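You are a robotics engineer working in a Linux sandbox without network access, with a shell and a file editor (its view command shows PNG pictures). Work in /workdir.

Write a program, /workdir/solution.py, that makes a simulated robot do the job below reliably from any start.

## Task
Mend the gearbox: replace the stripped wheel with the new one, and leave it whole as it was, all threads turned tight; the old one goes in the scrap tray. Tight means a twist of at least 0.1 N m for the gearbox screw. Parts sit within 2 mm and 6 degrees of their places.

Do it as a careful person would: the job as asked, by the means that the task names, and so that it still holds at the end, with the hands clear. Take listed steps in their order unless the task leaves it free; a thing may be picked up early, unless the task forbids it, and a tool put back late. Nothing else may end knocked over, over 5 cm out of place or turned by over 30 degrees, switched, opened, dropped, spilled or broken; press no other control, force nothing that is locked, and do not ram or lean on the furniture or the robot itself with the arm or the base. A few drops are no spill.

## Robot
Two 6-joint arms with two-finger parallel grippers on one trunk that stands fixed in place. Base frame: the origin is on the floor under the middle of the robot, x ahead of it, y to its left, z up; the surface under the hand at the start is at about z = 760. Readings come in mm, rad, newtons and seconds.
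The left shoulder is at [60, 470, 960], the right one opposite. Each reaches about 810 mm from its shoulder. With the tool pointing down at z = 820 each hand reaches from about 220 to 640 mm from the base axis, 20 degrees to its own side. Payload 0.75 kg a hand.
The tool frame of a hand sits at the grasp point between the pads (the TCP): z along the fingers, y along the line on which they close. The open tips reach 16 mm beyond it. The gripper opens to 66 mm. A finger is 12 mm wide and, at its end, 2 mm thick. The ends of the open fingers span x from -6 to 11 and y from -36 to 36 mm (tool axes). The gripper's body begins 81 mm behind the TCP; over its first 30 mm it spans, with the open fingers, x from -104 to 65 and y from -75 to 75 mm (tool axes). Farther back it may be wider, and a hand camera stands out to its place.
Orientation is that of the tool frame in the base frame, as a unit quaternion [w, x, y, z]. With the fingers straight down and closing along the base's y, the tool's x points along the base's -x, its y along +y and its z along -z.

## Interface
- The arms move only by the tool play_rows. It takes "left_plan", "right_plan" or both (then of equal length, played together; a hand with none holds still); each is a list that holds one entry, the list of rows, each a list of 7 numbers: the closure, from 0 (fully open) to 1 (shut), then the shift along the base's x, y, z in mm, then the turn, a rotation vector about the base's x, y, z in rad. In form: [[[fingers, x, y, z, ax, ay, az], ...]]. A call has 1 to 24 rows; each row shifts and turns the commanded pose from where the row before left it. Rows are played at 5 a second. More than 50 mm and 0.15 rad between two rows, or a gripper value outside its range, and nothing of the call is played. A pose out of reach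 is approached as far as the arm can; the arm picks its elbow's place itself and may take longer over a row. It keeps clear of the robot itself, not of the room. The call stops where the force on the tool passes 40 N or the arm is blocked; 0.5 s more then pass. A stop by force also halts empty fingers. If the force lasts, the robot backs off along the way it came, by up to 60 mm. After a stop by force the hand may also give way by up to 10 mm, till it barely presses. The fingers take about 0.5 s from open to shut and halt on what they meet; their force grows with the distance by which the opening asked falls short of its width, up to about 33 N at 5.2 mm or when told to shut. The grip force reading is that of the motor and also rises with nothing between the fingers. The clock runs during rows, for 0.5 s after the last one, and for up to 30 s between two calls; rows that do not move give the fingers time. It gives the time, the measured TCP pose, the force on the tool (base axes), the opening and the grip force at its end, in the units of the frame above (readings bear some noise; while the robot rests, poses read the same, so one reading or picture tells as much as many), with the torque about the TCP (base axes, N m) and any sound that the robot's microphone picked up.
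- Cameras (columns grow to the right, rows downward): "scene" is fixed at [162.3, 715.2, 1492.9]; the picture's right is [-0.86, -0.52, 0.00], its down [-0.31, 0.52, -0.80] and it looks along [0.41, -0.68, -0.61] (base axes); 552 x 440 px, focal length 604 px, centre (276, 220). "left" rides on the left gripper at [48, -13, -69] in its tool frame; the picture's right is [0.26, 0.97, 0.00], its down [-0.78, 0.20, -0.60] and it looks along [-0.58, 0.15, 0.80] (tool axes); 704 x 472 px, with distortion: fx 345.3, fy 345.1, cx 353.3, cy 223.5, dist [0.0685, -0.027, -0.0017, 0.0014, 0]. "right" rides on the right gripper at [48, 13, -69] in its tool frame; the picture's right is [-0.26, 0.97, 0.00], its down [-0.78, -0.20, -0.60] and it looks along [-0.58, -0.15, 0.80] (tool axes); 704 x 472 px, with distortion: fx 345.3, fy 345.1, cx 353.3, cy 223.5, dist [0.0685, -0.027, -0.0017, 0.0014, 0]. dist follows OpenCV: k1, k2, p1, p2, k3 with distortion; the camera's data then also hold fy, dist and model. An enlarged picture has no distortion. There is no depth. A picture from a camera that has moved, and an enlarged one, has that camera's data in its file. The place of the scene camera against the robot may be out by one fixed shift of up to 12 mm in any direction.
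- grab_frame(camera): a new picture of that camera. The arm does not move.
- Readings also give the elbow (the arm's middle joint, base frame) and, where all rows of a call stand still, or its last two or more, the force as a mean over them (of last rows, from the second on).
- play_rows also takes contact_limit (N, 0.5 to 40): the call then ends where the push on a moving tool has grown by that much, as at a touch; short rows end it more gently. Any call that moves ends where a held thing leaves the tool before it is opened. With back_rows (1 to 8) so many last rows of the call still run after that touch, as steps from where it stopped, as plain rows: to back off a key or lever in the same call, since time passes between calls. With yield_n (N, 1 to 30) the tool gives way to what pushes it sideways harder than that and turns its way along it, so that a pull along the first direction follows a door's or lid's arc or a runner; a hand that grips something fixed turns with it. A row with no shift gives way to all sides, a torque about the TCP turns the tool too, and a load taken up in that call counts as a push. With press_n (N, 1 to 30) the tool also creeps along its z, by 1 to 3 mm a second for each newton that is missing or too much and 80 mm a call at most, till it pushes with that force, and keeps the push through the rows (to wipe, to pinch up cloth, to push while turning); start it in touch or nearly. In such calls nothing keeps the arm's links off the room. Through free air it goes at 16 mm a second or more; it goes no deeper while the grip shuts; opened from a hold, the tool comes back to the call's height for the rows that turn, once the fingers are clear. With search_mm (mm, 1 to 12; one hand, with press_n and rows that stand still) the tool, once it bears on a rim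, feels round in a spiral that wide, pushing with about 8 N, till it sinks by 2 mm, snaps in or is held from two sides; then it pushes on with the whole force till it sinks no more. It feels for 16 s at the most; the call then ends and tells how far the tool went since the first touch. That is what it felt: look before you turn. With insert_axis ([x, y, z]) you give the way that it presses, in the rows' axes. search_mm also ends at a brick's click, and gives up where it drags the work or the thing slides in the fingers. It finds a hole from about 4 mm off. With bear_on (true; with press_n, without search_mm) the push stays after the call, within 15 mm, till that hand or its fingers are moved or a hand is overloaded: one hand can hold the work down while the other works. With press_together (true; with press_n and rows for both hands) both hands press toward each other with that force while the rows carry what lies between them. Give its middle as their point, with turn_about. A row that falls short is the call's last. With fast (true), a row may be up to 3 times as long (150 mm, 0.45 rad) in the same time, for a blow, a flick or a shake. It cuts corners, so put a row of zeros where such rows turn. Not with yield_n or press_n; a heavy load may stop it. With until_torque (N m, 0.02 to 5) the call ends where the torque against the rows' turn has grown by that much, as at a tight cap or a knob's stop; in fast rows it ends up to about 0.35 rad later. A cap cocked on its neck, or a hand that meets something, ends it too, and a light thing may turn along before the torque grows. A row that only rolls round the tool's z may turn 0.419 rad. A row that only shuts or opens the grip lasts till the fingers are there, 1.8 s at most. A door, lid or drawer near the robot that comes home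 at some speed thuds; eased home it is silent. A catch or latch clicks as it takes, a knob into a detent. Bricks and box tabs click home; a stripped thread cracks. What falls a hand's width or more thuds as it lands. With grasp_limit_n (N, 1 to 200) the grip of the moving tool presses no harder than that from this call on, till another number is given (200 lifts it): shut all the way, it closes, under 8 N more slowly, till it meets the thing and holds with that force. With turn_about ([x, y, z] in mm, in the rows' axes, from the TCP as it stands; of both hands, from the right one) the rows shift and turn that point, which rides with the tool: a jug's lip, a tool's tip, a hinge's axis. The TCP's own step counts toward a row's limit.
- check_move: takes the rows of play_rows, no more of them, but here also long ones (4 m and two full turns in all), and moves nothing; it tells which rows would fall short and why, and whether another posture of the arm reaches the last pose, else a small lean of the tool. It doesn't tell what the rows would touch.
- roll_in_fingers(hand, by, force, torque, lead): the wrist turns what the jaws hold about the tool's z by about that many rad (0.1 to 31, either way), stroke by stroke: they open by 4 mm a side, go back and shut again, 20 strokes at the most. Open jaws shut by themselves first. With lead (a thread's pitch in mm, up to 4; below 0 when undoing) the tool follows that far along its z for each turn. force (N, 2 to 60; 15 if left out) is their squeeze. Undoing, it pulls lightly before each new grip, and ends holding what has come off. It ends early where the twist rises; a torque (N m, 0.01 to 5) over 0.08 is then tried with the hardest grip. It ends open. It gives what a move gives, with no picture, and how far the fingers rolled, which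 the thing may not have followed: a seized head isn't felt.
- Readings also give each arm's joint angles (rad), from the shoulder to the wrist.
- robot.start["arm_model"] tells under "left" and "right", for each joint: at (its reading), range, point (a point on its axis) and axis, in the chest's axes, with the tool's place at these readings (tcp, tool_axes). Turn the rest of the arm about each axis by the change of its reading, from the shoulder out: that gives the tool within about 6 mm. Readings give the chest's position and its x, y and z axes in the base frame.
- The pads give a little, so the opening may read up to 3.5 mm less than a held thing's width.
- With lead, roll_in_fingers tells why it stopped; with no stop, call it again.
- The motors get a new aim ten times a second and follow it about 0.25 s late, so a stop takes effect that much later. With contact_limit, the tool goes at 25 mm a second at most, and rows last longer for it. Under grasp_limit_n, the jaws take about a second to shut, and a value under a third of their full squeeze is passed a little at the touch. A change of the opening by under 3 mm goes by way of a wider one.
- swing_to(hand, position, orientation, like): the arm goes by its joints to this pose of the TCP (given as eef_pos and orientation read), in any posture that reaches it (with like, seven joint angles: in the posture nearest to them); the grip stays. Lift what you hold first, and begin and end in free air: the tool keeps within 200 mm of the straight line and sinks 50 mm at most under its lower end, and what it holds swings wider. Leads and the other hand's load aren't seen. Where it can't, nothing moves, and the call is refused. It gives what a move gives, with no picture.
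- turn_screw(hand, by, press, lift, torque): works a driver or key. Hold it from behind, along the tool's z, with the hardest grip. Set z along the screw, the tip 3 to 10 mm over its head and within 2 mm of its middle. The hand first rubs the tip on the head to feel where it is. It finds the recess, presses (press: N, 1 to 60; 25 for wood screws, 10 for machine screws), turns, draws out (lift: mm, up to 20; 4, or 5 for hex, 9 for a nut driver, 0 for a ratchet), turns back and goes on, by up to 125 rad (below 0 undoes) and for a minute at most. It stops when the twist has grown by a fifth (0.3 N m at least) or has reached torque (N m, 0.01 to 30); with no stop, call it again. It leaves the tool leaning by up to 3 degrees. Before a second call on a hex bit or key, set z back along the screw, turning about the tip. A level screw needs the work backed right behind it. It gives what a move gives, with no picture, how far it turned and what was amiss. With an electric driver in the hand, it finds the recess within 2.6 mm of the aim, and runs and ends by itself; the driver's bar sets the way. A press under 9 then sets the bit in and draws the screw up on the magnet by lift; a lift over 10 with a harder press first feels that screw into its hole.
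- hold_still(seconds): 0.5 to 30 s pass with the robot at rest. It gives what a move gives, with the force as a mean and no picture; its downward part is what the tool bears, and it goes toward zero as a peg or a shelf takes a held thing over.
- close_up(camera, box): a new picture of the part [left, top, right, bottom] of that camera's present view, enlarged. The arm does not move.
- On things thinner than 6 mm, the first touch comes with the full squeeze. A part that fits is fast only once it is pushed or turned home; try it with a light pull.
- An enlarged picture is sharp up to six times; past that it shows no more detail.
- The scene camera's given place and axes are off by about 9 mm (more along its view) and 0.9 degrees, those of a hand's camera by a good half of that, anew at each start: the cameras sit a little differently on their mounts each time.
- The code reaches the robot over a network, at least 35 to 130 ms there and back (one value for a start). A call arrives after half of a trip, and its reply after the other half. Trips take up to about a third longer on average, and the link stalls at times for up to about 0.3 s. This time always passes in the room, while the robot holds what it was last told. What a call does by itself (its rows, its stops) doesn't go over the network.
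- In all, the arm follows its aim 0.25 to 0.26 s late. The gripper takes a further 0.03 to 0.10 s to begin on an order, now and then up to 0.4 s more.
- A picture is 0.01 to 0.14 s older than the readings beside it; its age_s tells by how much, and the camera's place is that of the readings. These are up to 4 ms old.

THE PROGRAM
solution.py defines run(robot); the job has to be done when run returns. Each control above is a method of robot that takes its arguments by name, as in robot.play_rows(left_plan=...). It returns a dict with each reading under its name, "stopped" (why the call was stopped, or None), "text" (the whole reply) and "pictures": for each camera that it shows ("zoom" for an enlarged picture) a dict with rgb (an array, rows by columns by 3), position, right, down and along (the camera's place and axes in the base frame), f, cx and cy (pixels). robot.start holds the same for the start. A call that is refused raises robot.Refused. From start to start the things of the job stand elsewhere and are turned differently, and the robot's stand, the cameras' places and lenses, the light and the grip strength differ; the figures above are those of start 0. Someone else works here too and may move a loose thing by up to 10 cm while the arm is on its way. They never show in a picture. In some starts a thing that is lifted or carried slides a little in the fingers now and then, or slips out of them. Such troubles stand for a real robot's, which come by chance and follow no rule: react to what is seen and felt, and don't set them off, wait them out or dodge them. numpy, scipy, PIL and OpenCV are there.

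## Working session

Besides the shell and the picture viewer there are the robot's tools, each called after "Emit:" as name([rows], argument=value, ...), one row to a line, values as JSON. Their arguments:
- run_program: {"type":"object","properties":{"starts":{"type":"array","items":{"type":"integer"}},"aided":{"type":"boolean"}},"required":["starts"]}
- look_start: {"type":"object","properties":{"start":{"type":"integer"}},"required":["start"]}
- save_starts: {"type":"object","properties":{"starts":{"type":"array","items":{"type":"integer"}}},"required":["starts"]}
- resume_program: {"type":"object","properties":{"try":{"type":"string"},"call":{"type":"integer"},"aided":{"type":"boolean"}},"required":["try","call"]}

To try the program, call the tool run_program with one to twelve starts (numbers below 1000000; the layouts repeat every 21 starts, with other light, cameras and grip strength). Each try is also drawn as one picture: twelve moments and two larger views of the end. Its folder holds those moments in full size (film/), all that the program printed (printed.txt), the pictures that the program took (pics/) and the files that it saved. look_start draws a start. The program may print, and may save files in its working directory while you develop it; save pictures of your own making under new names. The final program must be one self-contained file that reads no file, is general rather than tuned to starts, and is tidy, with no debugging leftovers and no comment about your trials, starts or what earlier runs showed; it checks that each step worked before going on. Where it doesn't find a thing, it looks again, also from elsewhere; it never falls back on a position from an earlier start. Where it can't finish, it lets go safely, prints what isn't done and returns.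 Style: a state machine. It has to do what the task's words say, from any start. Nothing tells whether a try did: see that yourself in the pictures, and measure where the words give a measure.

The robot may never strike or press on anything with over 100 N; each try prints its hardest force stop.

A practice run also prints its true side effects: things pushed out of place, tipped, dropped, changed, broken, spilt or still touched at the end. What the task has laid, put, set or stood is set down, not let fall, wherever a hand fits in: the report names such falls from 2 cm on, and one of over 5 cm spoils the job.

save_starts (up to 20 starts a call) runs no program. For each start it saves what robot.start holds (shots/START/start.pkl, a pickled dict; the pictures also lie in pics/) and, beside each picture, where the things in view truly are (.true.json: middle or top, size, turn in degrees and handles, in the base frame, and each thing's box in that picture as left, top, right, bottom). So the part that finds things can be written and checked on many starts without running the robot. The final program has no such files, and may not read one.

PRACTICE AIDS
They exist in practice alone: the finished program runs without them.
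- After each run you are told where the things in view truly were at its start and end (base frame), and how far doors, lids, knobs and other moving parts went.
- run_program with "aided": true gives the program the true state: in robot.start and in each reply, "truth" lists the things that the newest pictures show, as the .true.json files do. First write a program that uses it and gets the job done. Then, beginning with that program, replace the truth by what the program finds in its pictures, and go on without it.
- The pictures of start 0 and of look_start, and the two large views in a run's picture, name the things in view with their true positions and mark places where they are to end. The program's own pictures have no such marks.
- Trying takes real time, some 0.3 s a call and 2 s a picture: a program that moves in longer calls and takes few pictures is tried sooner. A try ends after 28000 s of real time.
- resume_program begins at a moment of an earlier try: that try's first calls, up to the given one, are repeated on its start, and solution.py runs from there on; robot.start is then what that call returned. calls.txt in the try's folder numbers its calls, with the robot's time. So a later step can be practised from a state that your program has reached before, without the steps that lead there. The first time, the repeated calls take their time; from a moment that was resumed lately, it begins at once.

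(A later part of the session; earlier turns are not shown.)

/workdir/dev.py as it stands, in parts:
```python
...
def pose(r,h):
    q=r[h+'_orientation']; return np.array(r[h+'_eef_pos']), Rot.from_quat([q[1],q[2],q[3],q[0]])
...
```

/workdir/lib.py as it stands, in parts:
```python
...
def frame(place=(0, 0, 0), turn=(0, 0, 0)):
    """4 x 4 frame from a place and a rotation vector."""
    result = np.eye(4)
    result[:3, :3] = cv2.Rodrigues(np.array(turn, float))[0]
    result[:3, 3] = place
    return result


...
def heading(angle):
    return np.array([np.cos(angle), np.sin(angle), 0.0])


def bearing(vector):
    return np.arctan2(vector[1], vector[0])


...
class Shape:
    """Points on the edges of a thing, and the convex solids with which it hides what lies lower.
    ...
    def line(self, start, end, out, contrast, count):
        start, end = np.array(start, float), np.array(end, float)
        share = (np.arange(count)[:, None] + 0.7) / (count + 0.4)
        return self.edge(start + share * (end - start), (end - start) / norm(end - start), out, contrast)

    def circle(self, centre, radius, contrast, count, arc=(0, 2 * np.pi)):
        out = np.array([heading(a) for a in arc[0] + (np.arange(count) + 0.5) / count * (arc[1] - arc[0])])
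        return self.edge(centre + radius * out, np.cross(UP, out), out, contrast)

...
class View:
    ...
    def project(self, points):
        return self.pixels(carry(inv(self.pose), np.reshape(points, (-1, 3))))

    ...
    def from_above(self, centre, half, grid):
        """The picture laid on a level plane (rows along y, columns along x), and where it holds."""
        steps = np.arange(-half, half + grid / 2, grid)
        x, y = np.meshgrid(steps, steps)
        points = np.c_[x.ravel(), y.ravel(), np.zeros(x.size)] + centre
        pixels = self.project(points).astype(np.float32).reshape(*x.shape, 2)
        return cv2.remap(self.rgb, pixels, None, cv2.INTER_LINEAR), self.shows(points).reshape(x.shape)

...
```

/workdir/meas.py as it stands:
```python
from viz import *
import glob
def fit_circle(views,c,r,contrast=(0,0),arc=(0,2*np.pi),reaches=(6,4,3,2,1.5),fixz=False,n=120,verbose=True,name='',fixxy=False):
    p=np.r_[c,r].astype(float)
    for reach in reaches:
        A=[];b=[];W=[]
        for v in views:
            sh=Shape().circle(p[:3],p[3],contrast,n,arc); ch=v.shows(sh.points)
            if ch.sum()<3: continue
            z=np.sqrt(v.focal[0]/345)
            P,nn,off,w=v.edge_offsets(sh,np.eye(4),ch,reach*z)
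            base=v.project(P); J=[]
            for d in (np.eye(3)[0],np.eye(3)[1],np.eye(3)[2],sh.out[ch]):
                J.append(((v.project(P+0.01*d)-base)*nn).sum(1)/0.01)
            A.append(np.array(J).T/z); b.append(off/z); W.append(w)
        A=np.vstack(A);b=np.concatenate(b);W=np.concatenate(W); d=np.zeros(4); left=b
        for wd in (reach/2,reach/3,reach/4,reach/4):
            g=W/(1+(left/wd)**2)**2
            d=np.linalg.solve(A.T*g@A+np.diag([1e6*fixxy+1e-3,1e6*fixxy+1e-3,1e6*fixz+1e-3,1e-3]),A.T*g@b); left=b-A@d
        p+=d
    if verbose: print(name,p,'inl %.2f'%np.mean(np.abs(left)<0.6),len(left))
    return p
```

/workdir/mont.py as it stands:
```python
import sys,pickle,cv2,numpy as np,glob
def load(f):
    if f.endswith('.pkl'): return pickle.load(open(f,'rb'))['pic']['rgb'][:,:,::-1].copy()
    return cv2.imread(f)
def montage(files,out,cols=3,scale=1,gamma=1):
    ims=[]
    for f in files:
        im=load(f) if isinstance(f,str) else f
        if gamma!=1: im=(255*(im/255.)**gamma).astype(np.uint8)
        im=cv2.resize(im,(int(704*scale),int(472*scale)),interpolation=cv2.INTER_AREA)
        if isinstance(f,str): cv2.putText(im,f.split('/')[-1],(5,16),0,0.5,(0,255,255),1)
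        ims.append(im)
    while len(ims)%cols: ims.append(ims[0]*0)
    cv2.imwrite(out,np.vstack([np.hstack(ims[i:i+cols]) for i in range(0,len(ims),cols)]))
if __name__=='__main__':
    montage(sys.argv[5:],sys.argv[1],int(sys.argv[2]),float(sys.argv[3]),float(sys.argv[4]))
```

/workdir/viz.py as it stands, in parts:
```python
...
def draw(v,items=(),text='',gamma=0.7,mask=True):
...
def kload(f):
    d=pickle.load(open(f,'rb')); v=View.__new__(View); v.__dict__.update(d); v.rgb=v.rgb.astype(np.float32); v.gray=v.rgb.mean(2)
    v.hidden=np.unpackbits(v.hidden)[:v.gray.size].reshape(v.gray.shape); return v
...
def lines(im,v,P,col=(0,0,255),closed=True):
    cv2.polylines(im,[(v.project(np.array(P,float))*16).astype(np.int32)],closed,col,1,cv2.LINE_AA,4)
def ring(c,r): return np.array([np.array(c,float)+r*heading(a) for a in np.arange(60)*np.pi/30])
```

View /workdir/v/m.png

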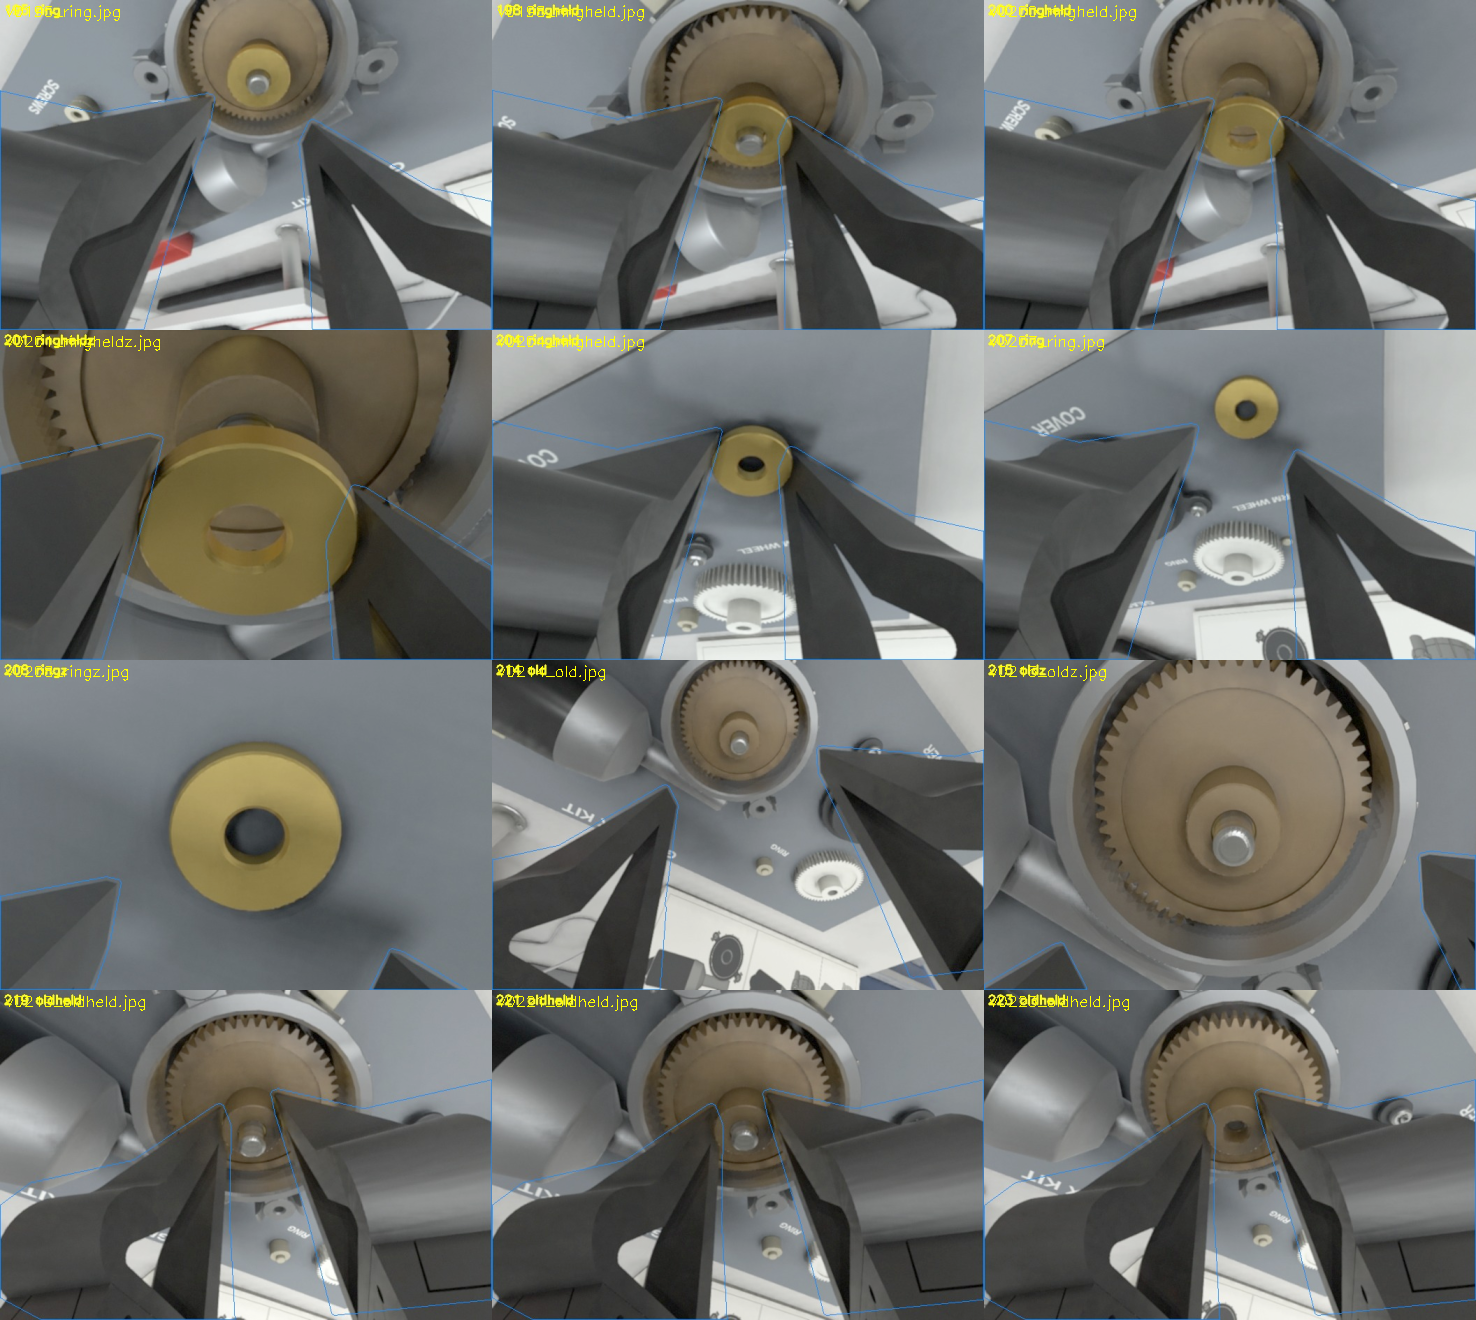

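```bash
cd /workdir/runs/034_start0; python3 ../../mont.py ../../v/m.png 3 0.7 1 v0229_oldheld.jpg v0235_tray.jpg v0239_empty.jpg v0240_emptyz.jpg v0246_new.jpg v0247_newz.jpg v0253_newz.jpg v0257_newz.jpg v0263_newheld.jpg v0265_newheld.jpg v0275_newheld.jpg v0279_newinz.jpg
```

```text
(no output)
```

View /workdir/v/m.png

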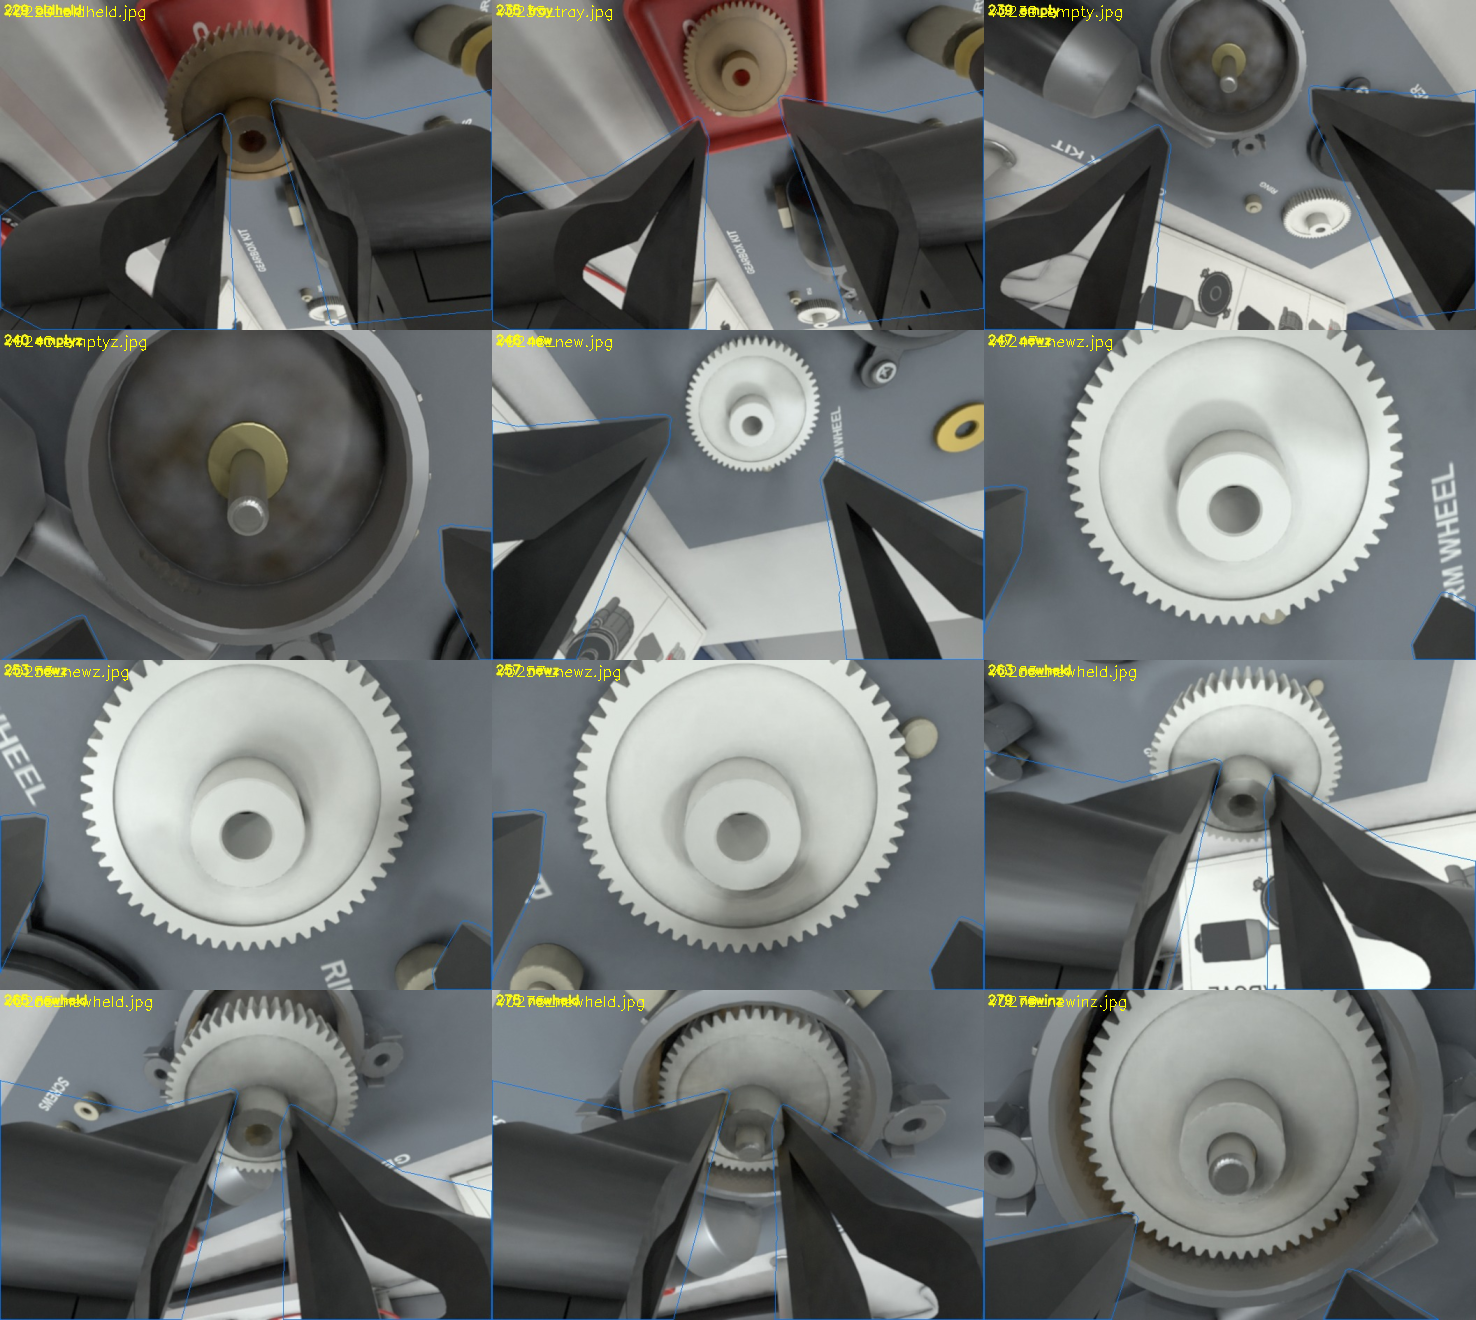

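```bash
cd /workdir; cat > m2.py <<'E'
from meas import *
L=lambda *p:[kload(f) for q in p for f in sorted(glob.glob('runs/'+q))]
N=L('034_start0/k*_newz.pkl'); W=(73.8,188,0)
up=lambda c,z:np.array(c)+UP*z
C=[fit_circle(N,up(W,z),r,ct,name=n) for n,z,r,ct in(('groove',13,30,(-1,-1)),('bore',28,5.5,(-1,-1)),('hub',28,12,(0,0)))]
ims=[]
for v in N[:2]:
    im=draw(v,gamma=1.5)
    for p in C: lines(im,v,ring(p[:3],p[3]))
    for r,z in((36.5,13),(33.7,13),(36.5,0)): lines(im,v,ring(up(C[0][:2].tolist()+[0],z),r),(0,255,0))
    ims.append(im)
H=L('031_start0/k*_inz.pkl','034_start0/k0215*','034_start0/k0240*','034_start0/k0279*'); K=(-.4,-.3,0)
C=[fit_circle(H,up(K,z),r,ct,name=n,reaches=(3,2,1.5),fixz=fz) for n,z,r,ct,fz in(('rim out',38,45,(0,0),0),('rim out',38,45,(0,0),1),('rim in',38,42,(0,0),1),('rim ch',37,40,(0,0),0),('tip',52,3.2,(0,0),0),('tipch',50,5,(0,0),0))]
for v in H[4:]+H[:1]:
    im=draw(v,gamma=0.6)
    for p in C[1:]: lines(im,v,ring(p[:3],p[3]))
    for s in(-1,1):
        for r in(8.5,3): lines(im,v,ring(up(K,38)+s*55*heading(np.radians(55.5)),r),(0,255,0))
    ims.append(im)
montage(ims,'v/m.png',2)
E
python3 m2.py
```

```text
groove [ 73.98 188.44  13.84  30.26] inl 0.74 355
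bore [ 73.93 188.48  27.46   5.29] inl 0.75 360
hub [ 74.09 188.5   27.42  11.92] inl 0.58 360
rim out [ 0.94 -0.56 36.09 45.7 ] inl 0.20 627
rim out [-0.48 -0.08 38.   45.12] inl 0.05 620
rim in [-0.38 -0.22 38.   42.2 ] inl 0.26 694
rim ch [-0.2  -0.4  38.22 40.24] inl 0.22 716
tip [-0.44 -0.31 52.33  3.41] inl 0.47 840
tipch [-0.45 -0.09 50.02  5.1 ] inl 0.67 840
```

View /workdir/v/m.png

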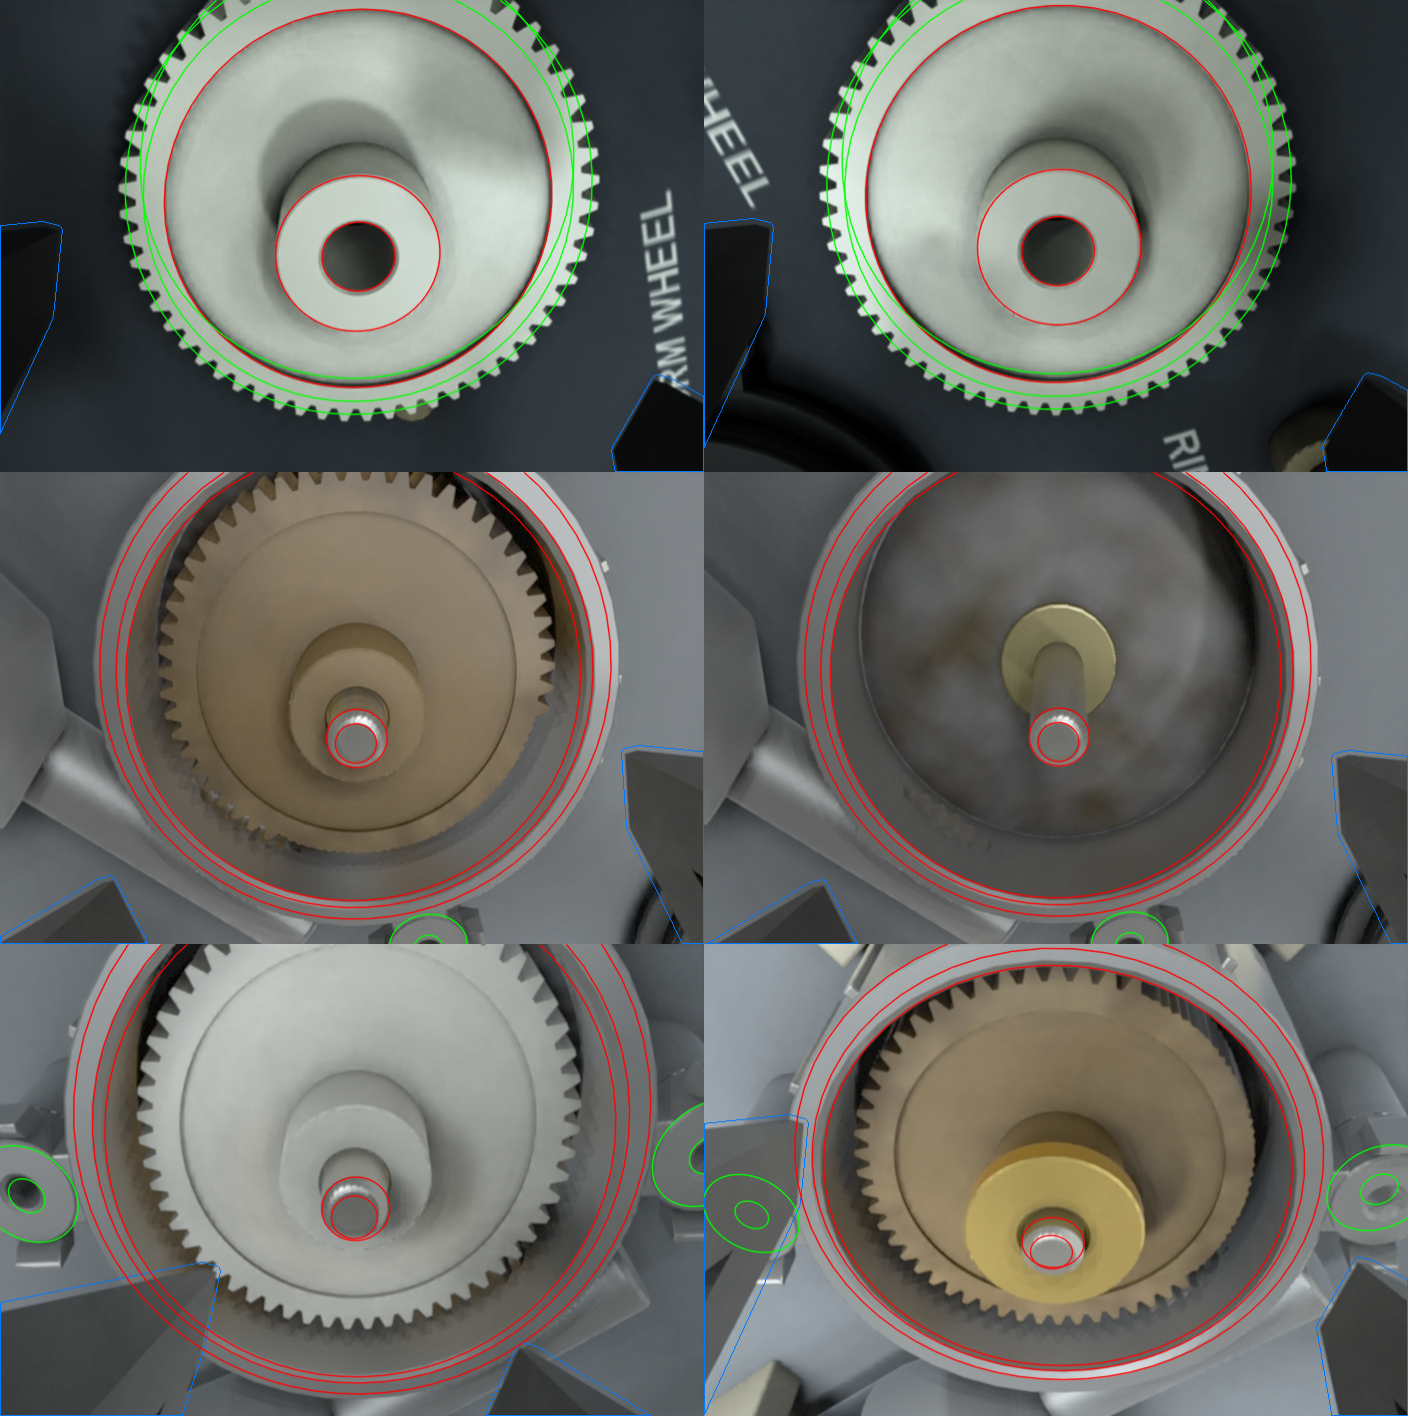

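```bash
cd /workdir; cat > m3.py <<'E'
from meas import *
L=lambda *p:[kload(f) for q in p for f in sorted(glob.glob('runs/'+q))]
def polar(v,c,z,r0,r1,h=110):
    a=np.linspace(0,2*np.pi,1400); r=np.linspace(r0,r1,h); A,R=np.meshgrid(a,r)
    P=np.c_[c[0]+(R*np.cos(A)).ravel(),c[1]+(R*np.sin(A)).ravel(),np.full(A.size,z)]
    im=cv2.remap(v.rgb,v.project(P).astype(np.float32).reshape(h,1400,2),None,cv2.INTER_LINEAR)[:,:,::-1]
    im=np.clip(255*(im/np.percentile(im,99))**0.9,0,255).astype(np.uint8).copy()
    for k in range(int(np.ceil(r0)),int(r1)+1):
        y=int((k-r0)/(r1-r0)*(h-1))
        for x in range(0,1400,100): cv2.line(im,(x,y),(x+6,y),(0,0,255))
        if k%2==0: cv2.putText(im,str(k),(8,y+4),0,0.4,(0,255,255))
    return im
H=L('031_start0/k*_inz.pkl','034_start0/k0215*','034_start0/k0279*'); K=(-.42,-.25,0)
ims=[polar(v,K,38,38,48) for v in H]
C=L('030_start0/k*_inz.pkl')
for nm,z,r in(('dome',52.2,39.5),('flange',42,45),('knob',69.4,12.1),('knobfoot',52.2,13.5)): p=fit_circle(C,(-.7,-.5,z),r,name=nm,reaches=(4,3,2,1.5))
ims+=[polar(v,(-.8,-.5),42.2,38,48) for v in C[:3]]+[polar(v,(-.8,-.5),52.2,35,45) for v in C[:2]]+[polar(v,(-.8,-.5),69.2,8,18) for v in C[:2]]
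cv2.imwrite('v/m.png',np.vstack(ims))
E
python3 m3.py
```

```text
dome [-1.23 -0.95 52.16 39.78] inl 0.51 426
flange [-1.2  -0.82 43.04 45.69] inl 0.39 406
knob [-1.19 -0.86 69.36 12.33] inl 0.57 480
knobfoot [-0.59 -0.56 52.96 13.51] inl 0.34 480
```

View /workdir/v/m.png

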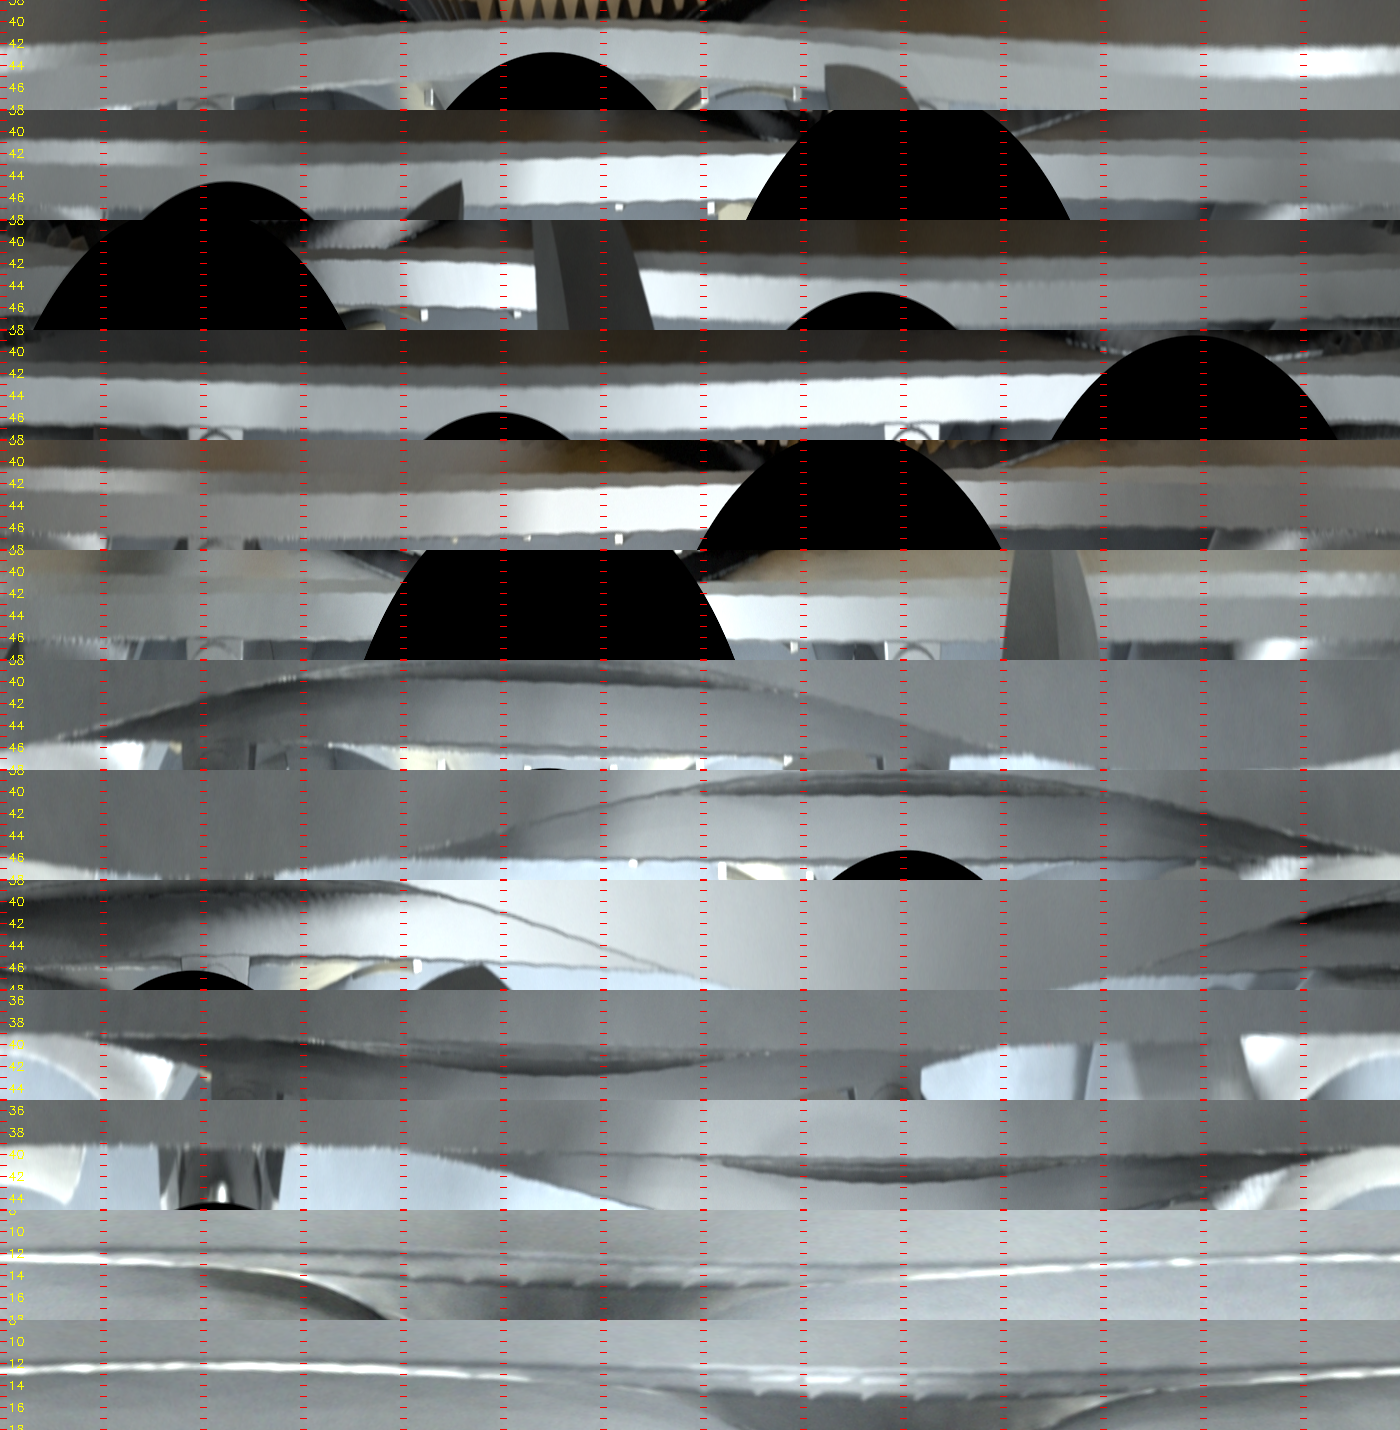

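```bash
cd /workdir; cat > m4.py <<'E'
from meas import *
L=lambda *p:[kload(f) for q in p for f in sorted(glob.glob('runs/'+q))]
H=L('031_start0/k*_inz.pkl','034_start0/k0215*','034_start0/k0240*','034_start0/k0279*'); K=np.array((-.42,-.25,0))
for n,z,r in(('rim out',40,45.7),('rim in',40,41.7),('rim ch',38.3,40.1)): fit_circle(H,K+UP*z,r,name=n,reaches=(2,1.5,1.5))
B=L('031_start0/k*_in.pkl','031_start0/k*_inz.pkl','034_start0/k0195*','034_start0/k0198*','034_start0/k0200*','034_start0/k0214_old*','034_start0/k0239_e*','034_start0/k027[589]*')
for s in(-1,1):
    c=K+s*55*heading(np.radians(55.3))
    for n,z,r in(('boss',39,8.5),('hole',39,3.5),('hole2',38,2.5)): p=fit_circle(B,c+UP*z,r,name=n,reaches=(3,2,1.5),n=40); print('   R %.2f bearing %.1f'%(norm((p[:3]-K)[:2]),np.degrees(bearing(p[:3]-K))))
def top(v,c,z,half=18):
    im,_=v.from_above(np.r_[c[:2],z],half,half/175); im=np.clip(255*(im/np.percentile(im,99.5)),0,255).astype(np.uint8)[::-1,:,::-1].copy()
    for r in(3,5.5,8.5): cv2.circle(im,(175,175),int(r/half*175),(0,0,255),1)
    return im
c=K+55*heading(np.radians(55.3))
S=L('030_start0/k0152*','030_start0/k0173*','031_start0/k0155*','031_start0/k0158*'); c2=np.array((-1.2,-.85,0))+55*heading(np.radians(55.7))
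ims=[np.hstack([top(v,c,40) for v in L('031_start0/k0173*','034_start0/k0198*','034_start0/k0275*','034_start0/k0279*')]),np.hstack([top(v,c2,43) for v in S]),np.hstack([top(v,c2,53) for v in S])]
cv2.imwrite('v/m.png',np.vstack(ims))
E
python3 m4.py
```

```text
rim out [-0.6  -0.22 40.05 45.74] inl 0.54 591
rim in [-0.6  -0.22 39.92 41.79] inl 0.49 699
rim ch [-0.65 -0.25 39.48 40.12] inl 0.39 718
boss [-32.04 -45.32  39.6    8.8 ] inl 0.50 253
   R 55.06 bearing -125.0
hole [-32.28 -45.85  38.44   3.07] inl 0.42 261
   R 55.63 bearing -124.9
hole2 [-32.35 -45.7   38.97   2.83] inl 0.59 261
   R 55.54 bearing -125.1
boss [31.27 45.21 39.52  8.82] inl 0.52 446
   R 55.42 bearing 55.1
hole [30.81 45.18 39.43  3.01] inl 0.49 469
   R 55.13 bearing 55.5
hole2 [30.86 45.07 39.25  2.86] inl 0.51 471
   R 55.07 bearing 55.4
```

View /workdir/v/m.png

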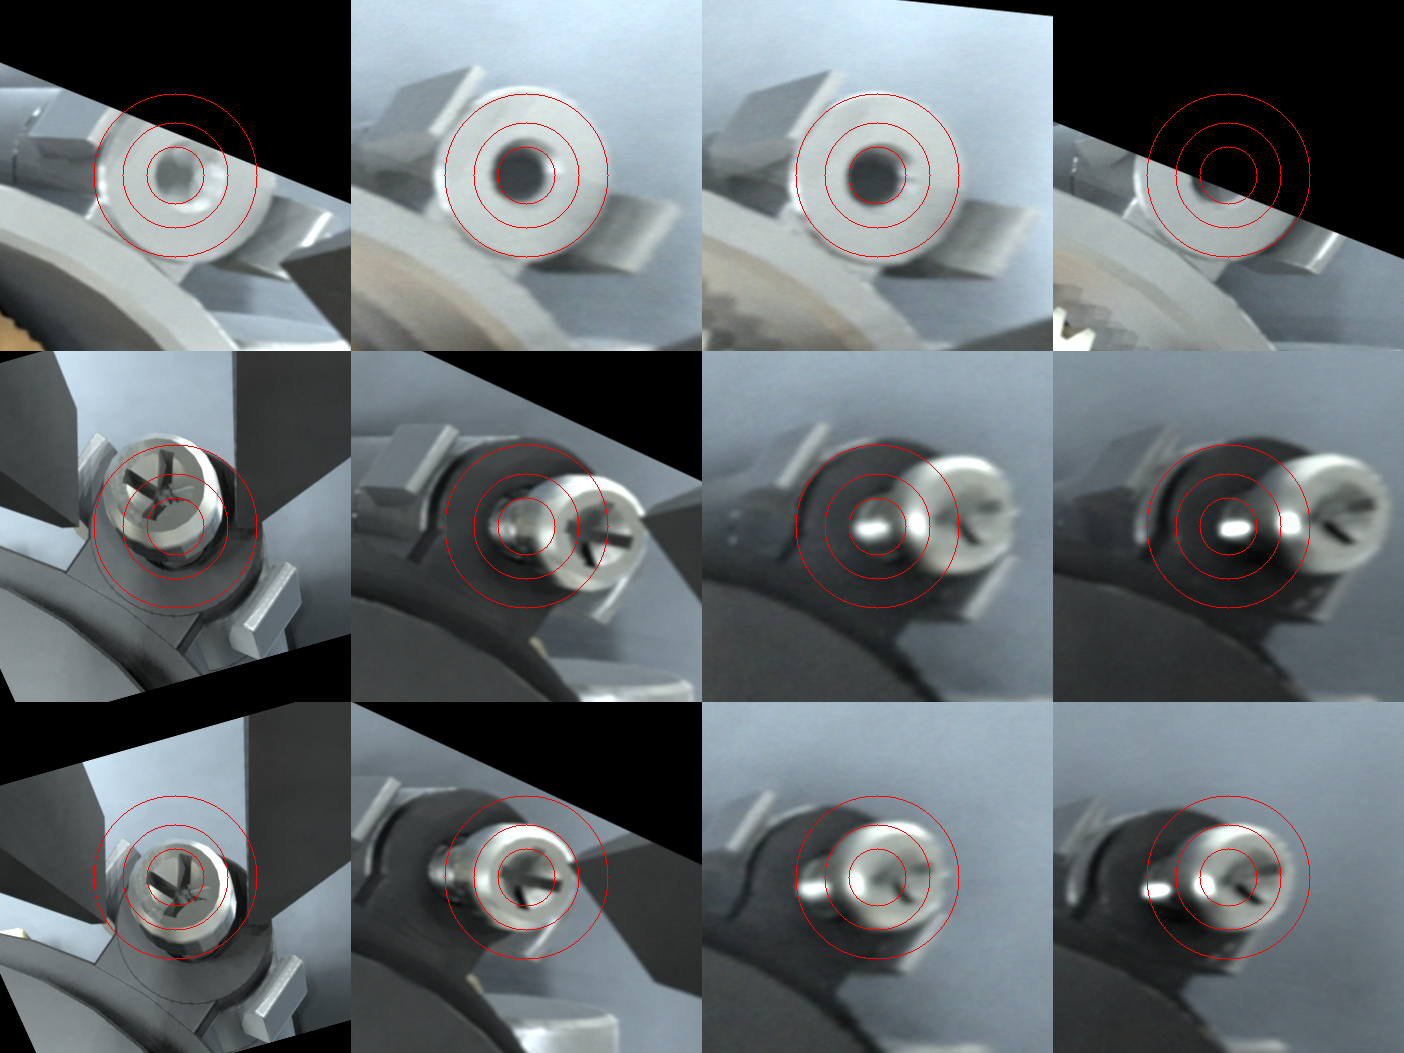

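```bash
cd /workdir; for r in 013 014 024; do ls runs/${r}_start0/k*.pkl | xargs -n1 basename | tr '\n' ' '; echo; done; python3 - <<'E'
from viz import *
import glob
F=sorted(glob.glob('runs/013_start0/k*.pkl'))+sorted(glob.glob('runs/024_start0/k*.pkl'))
ims=[]
for f in F:
    try: v=kload(f)
    except Exception as e: continue
    if v.focal[0]>600: ims.append(draw(v,text=f[5:],gamma=0.8))
print(len(ims)); montage(ims[::max(1,len(ims)//12)][:12],'v/m.png',3,0.7)
E
```

```text
k0032_s0.pkl k0038_s1.pkl k0044_s2.pkl k0050_s3.pkl k0057_s4.pkl k0064_s5.pkl k0071_s6.pkl k0078_s7.pkl k0085_s8.pkl k0092_s9.pkl k0099_s10.pkl 
k0113_s0.pkl k0120_s1.pkl k0127_s2.pkl k0133_s3.pkl k0139_s4.pkl k0146_s5.pkl k0154_s6.pkl k0161_s7.pkl k0174_s8.pkl k0186_s9.pkl 
k0154_a.pkl k0161_a.pkl k0167_a.pkl k0173_a.pkl k0181_a.pkl k0187_a.pkl k0193_a.pkl k0199_a.pkl 
19
```

View /workdir/v/m.png

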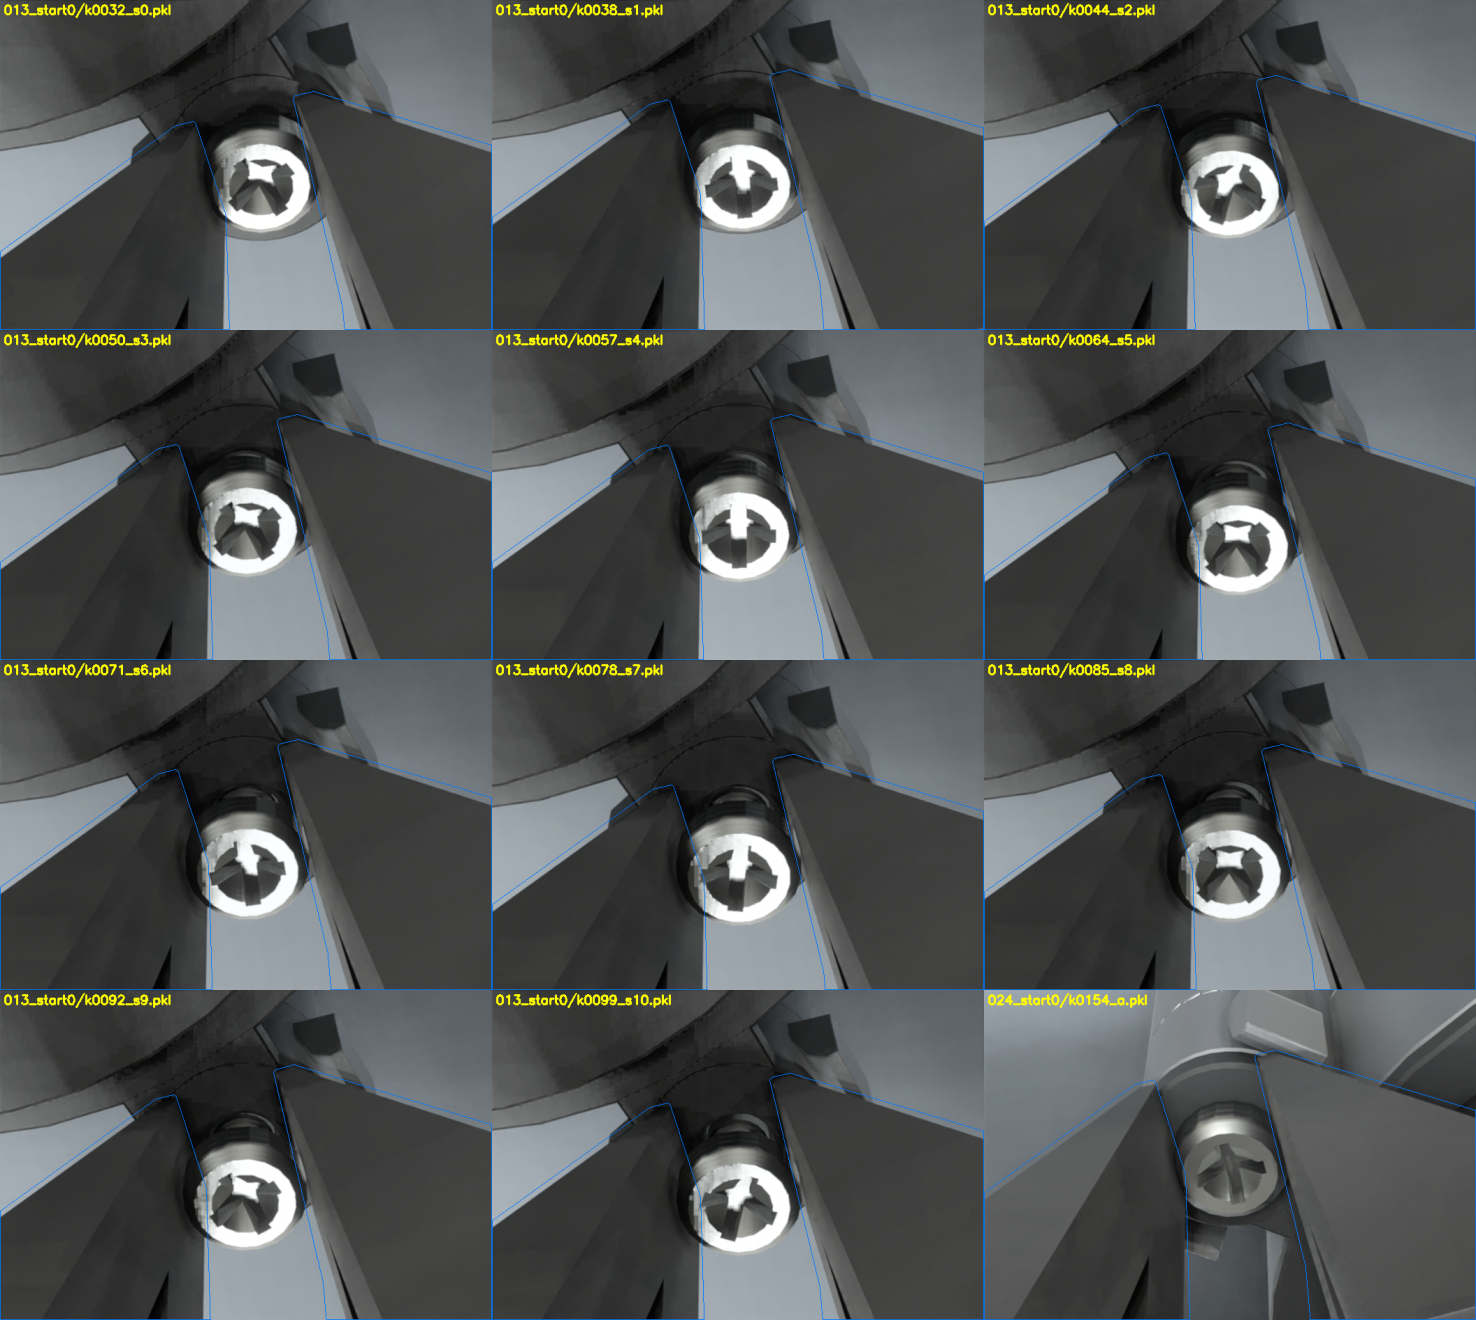

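```bash
cd /workdir; cat > m5.py <<'E'
from meas import *
L=lambda *p:[kload(f) for q in p for f in sorted(glob.glob('runs/'+q))]
for v in L('013_start0/k00[69]*','024_start0/k01[56]*','030_start0/k0152*','030_start0/k0173*'):
    # centre from click-free search at the nominal screw
    side=1 if v.pose[1,3]>0 else -1
    best=None
    c=np.array((-.8,-.5,0))+side*55*heading(np.radians(55.3))
    sh=Shape().circle((0,0,0),4.5,(0,0),40).circle((0,0,-1),5.5,(0,0),40).circle((0,0,0),3.2,(0,0),24)
    f=max((Fit([v],sh,frame(c+UP*z),[1,1,1,1e-3,1e-3,1e-3]) for z in range(46,56)),key=lambda f:f.score)
    print(f.pose[:3,3],f.share,end=' | ')
    for z,r in((0,4.5),(-1,5.5),(0,3.2)):
        p=fit_circle([v],f.pose[:3,3]+UP*z,r,reaches=(1,.8,.8),fixxy=True,verbose=False); print(p[2]-f.pose[2,3]>-9 and np.round([p[2]-f.pose[2,3],p[3]],2),end=' ')
    print()
R=L('031_start0/k*_inzz.pkl'); 
for V,c in((R,(-.4,-.3,42)),(L('034_start0/k0208*'),(-43.2,241,0))):
  for z,r in((4.7,14.7),(5,14.2),(5,6.1),(4.5,5.5)): fit_circle(V,np.array(c)+UP*z,r,reaches=(1.5,1,1),fixz=len(V)==1)
E
python3 m5.py
```

```text
[-32.99 -45.83  51.58] 0.6329113924050633 | [0.02 4.49] [-1.09  5.53] [0.03 3.26] 
[-33.17 -45.36  50.89] 0.7125 | [-0.    4.49] [-0.97  5.47] [0.23 3.26] 
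[-33.25 -45.39  51.32] 0.6875 | [-0.02  4.5 ] [-0.94  5.48] [-0.06  3.18] 
[-31.58 -45.59  47.73] 0.5119047619047619 | [0.02 4.5 ] [-1.06  5.48] [-0.13  3.1 ] 
[-31.68 -45.11  45.42] 0.6708860759493671 | [0.03 4.47] [-1.14  5.55] [0.16 3.25] 
[-32.11 -45.89  46.57] 0.6296296296296297 | [0.23 4.41] [-1.05  5.51] [-0.22  3.18] 
[-32.11 -45.72  46.  ] 0.0 | Traceback (most recent call last):
  File "/workdir/m5.py", line 12, in <module>
    p=fit_circle([v],f.pose[:3,3]+UP*z,r,reaches=(1,.8,.8),fixxy=True,verbose=False); print(p[2]-f.pose[2,3]>-9 and np.round([p[2]-f.pose[2,3],p[3]],2),end=' ')
  File "/workdir/meas.py", line 16, in fit_circle
    A=np.vstack(A);b=np.concatenate(b);W=np.concatenate(W); d=np.zeros(4); left=b
    return _nx.concatenate(arrs, 0, dtype=dtype, casting=casting)
           ~~~~~~~~~~~~~~~^^^^^^^^^^^^^^^^^^^^^^^^^^^^^^^^^^^^^^^
ValueError: need at least one array to concatenate
```

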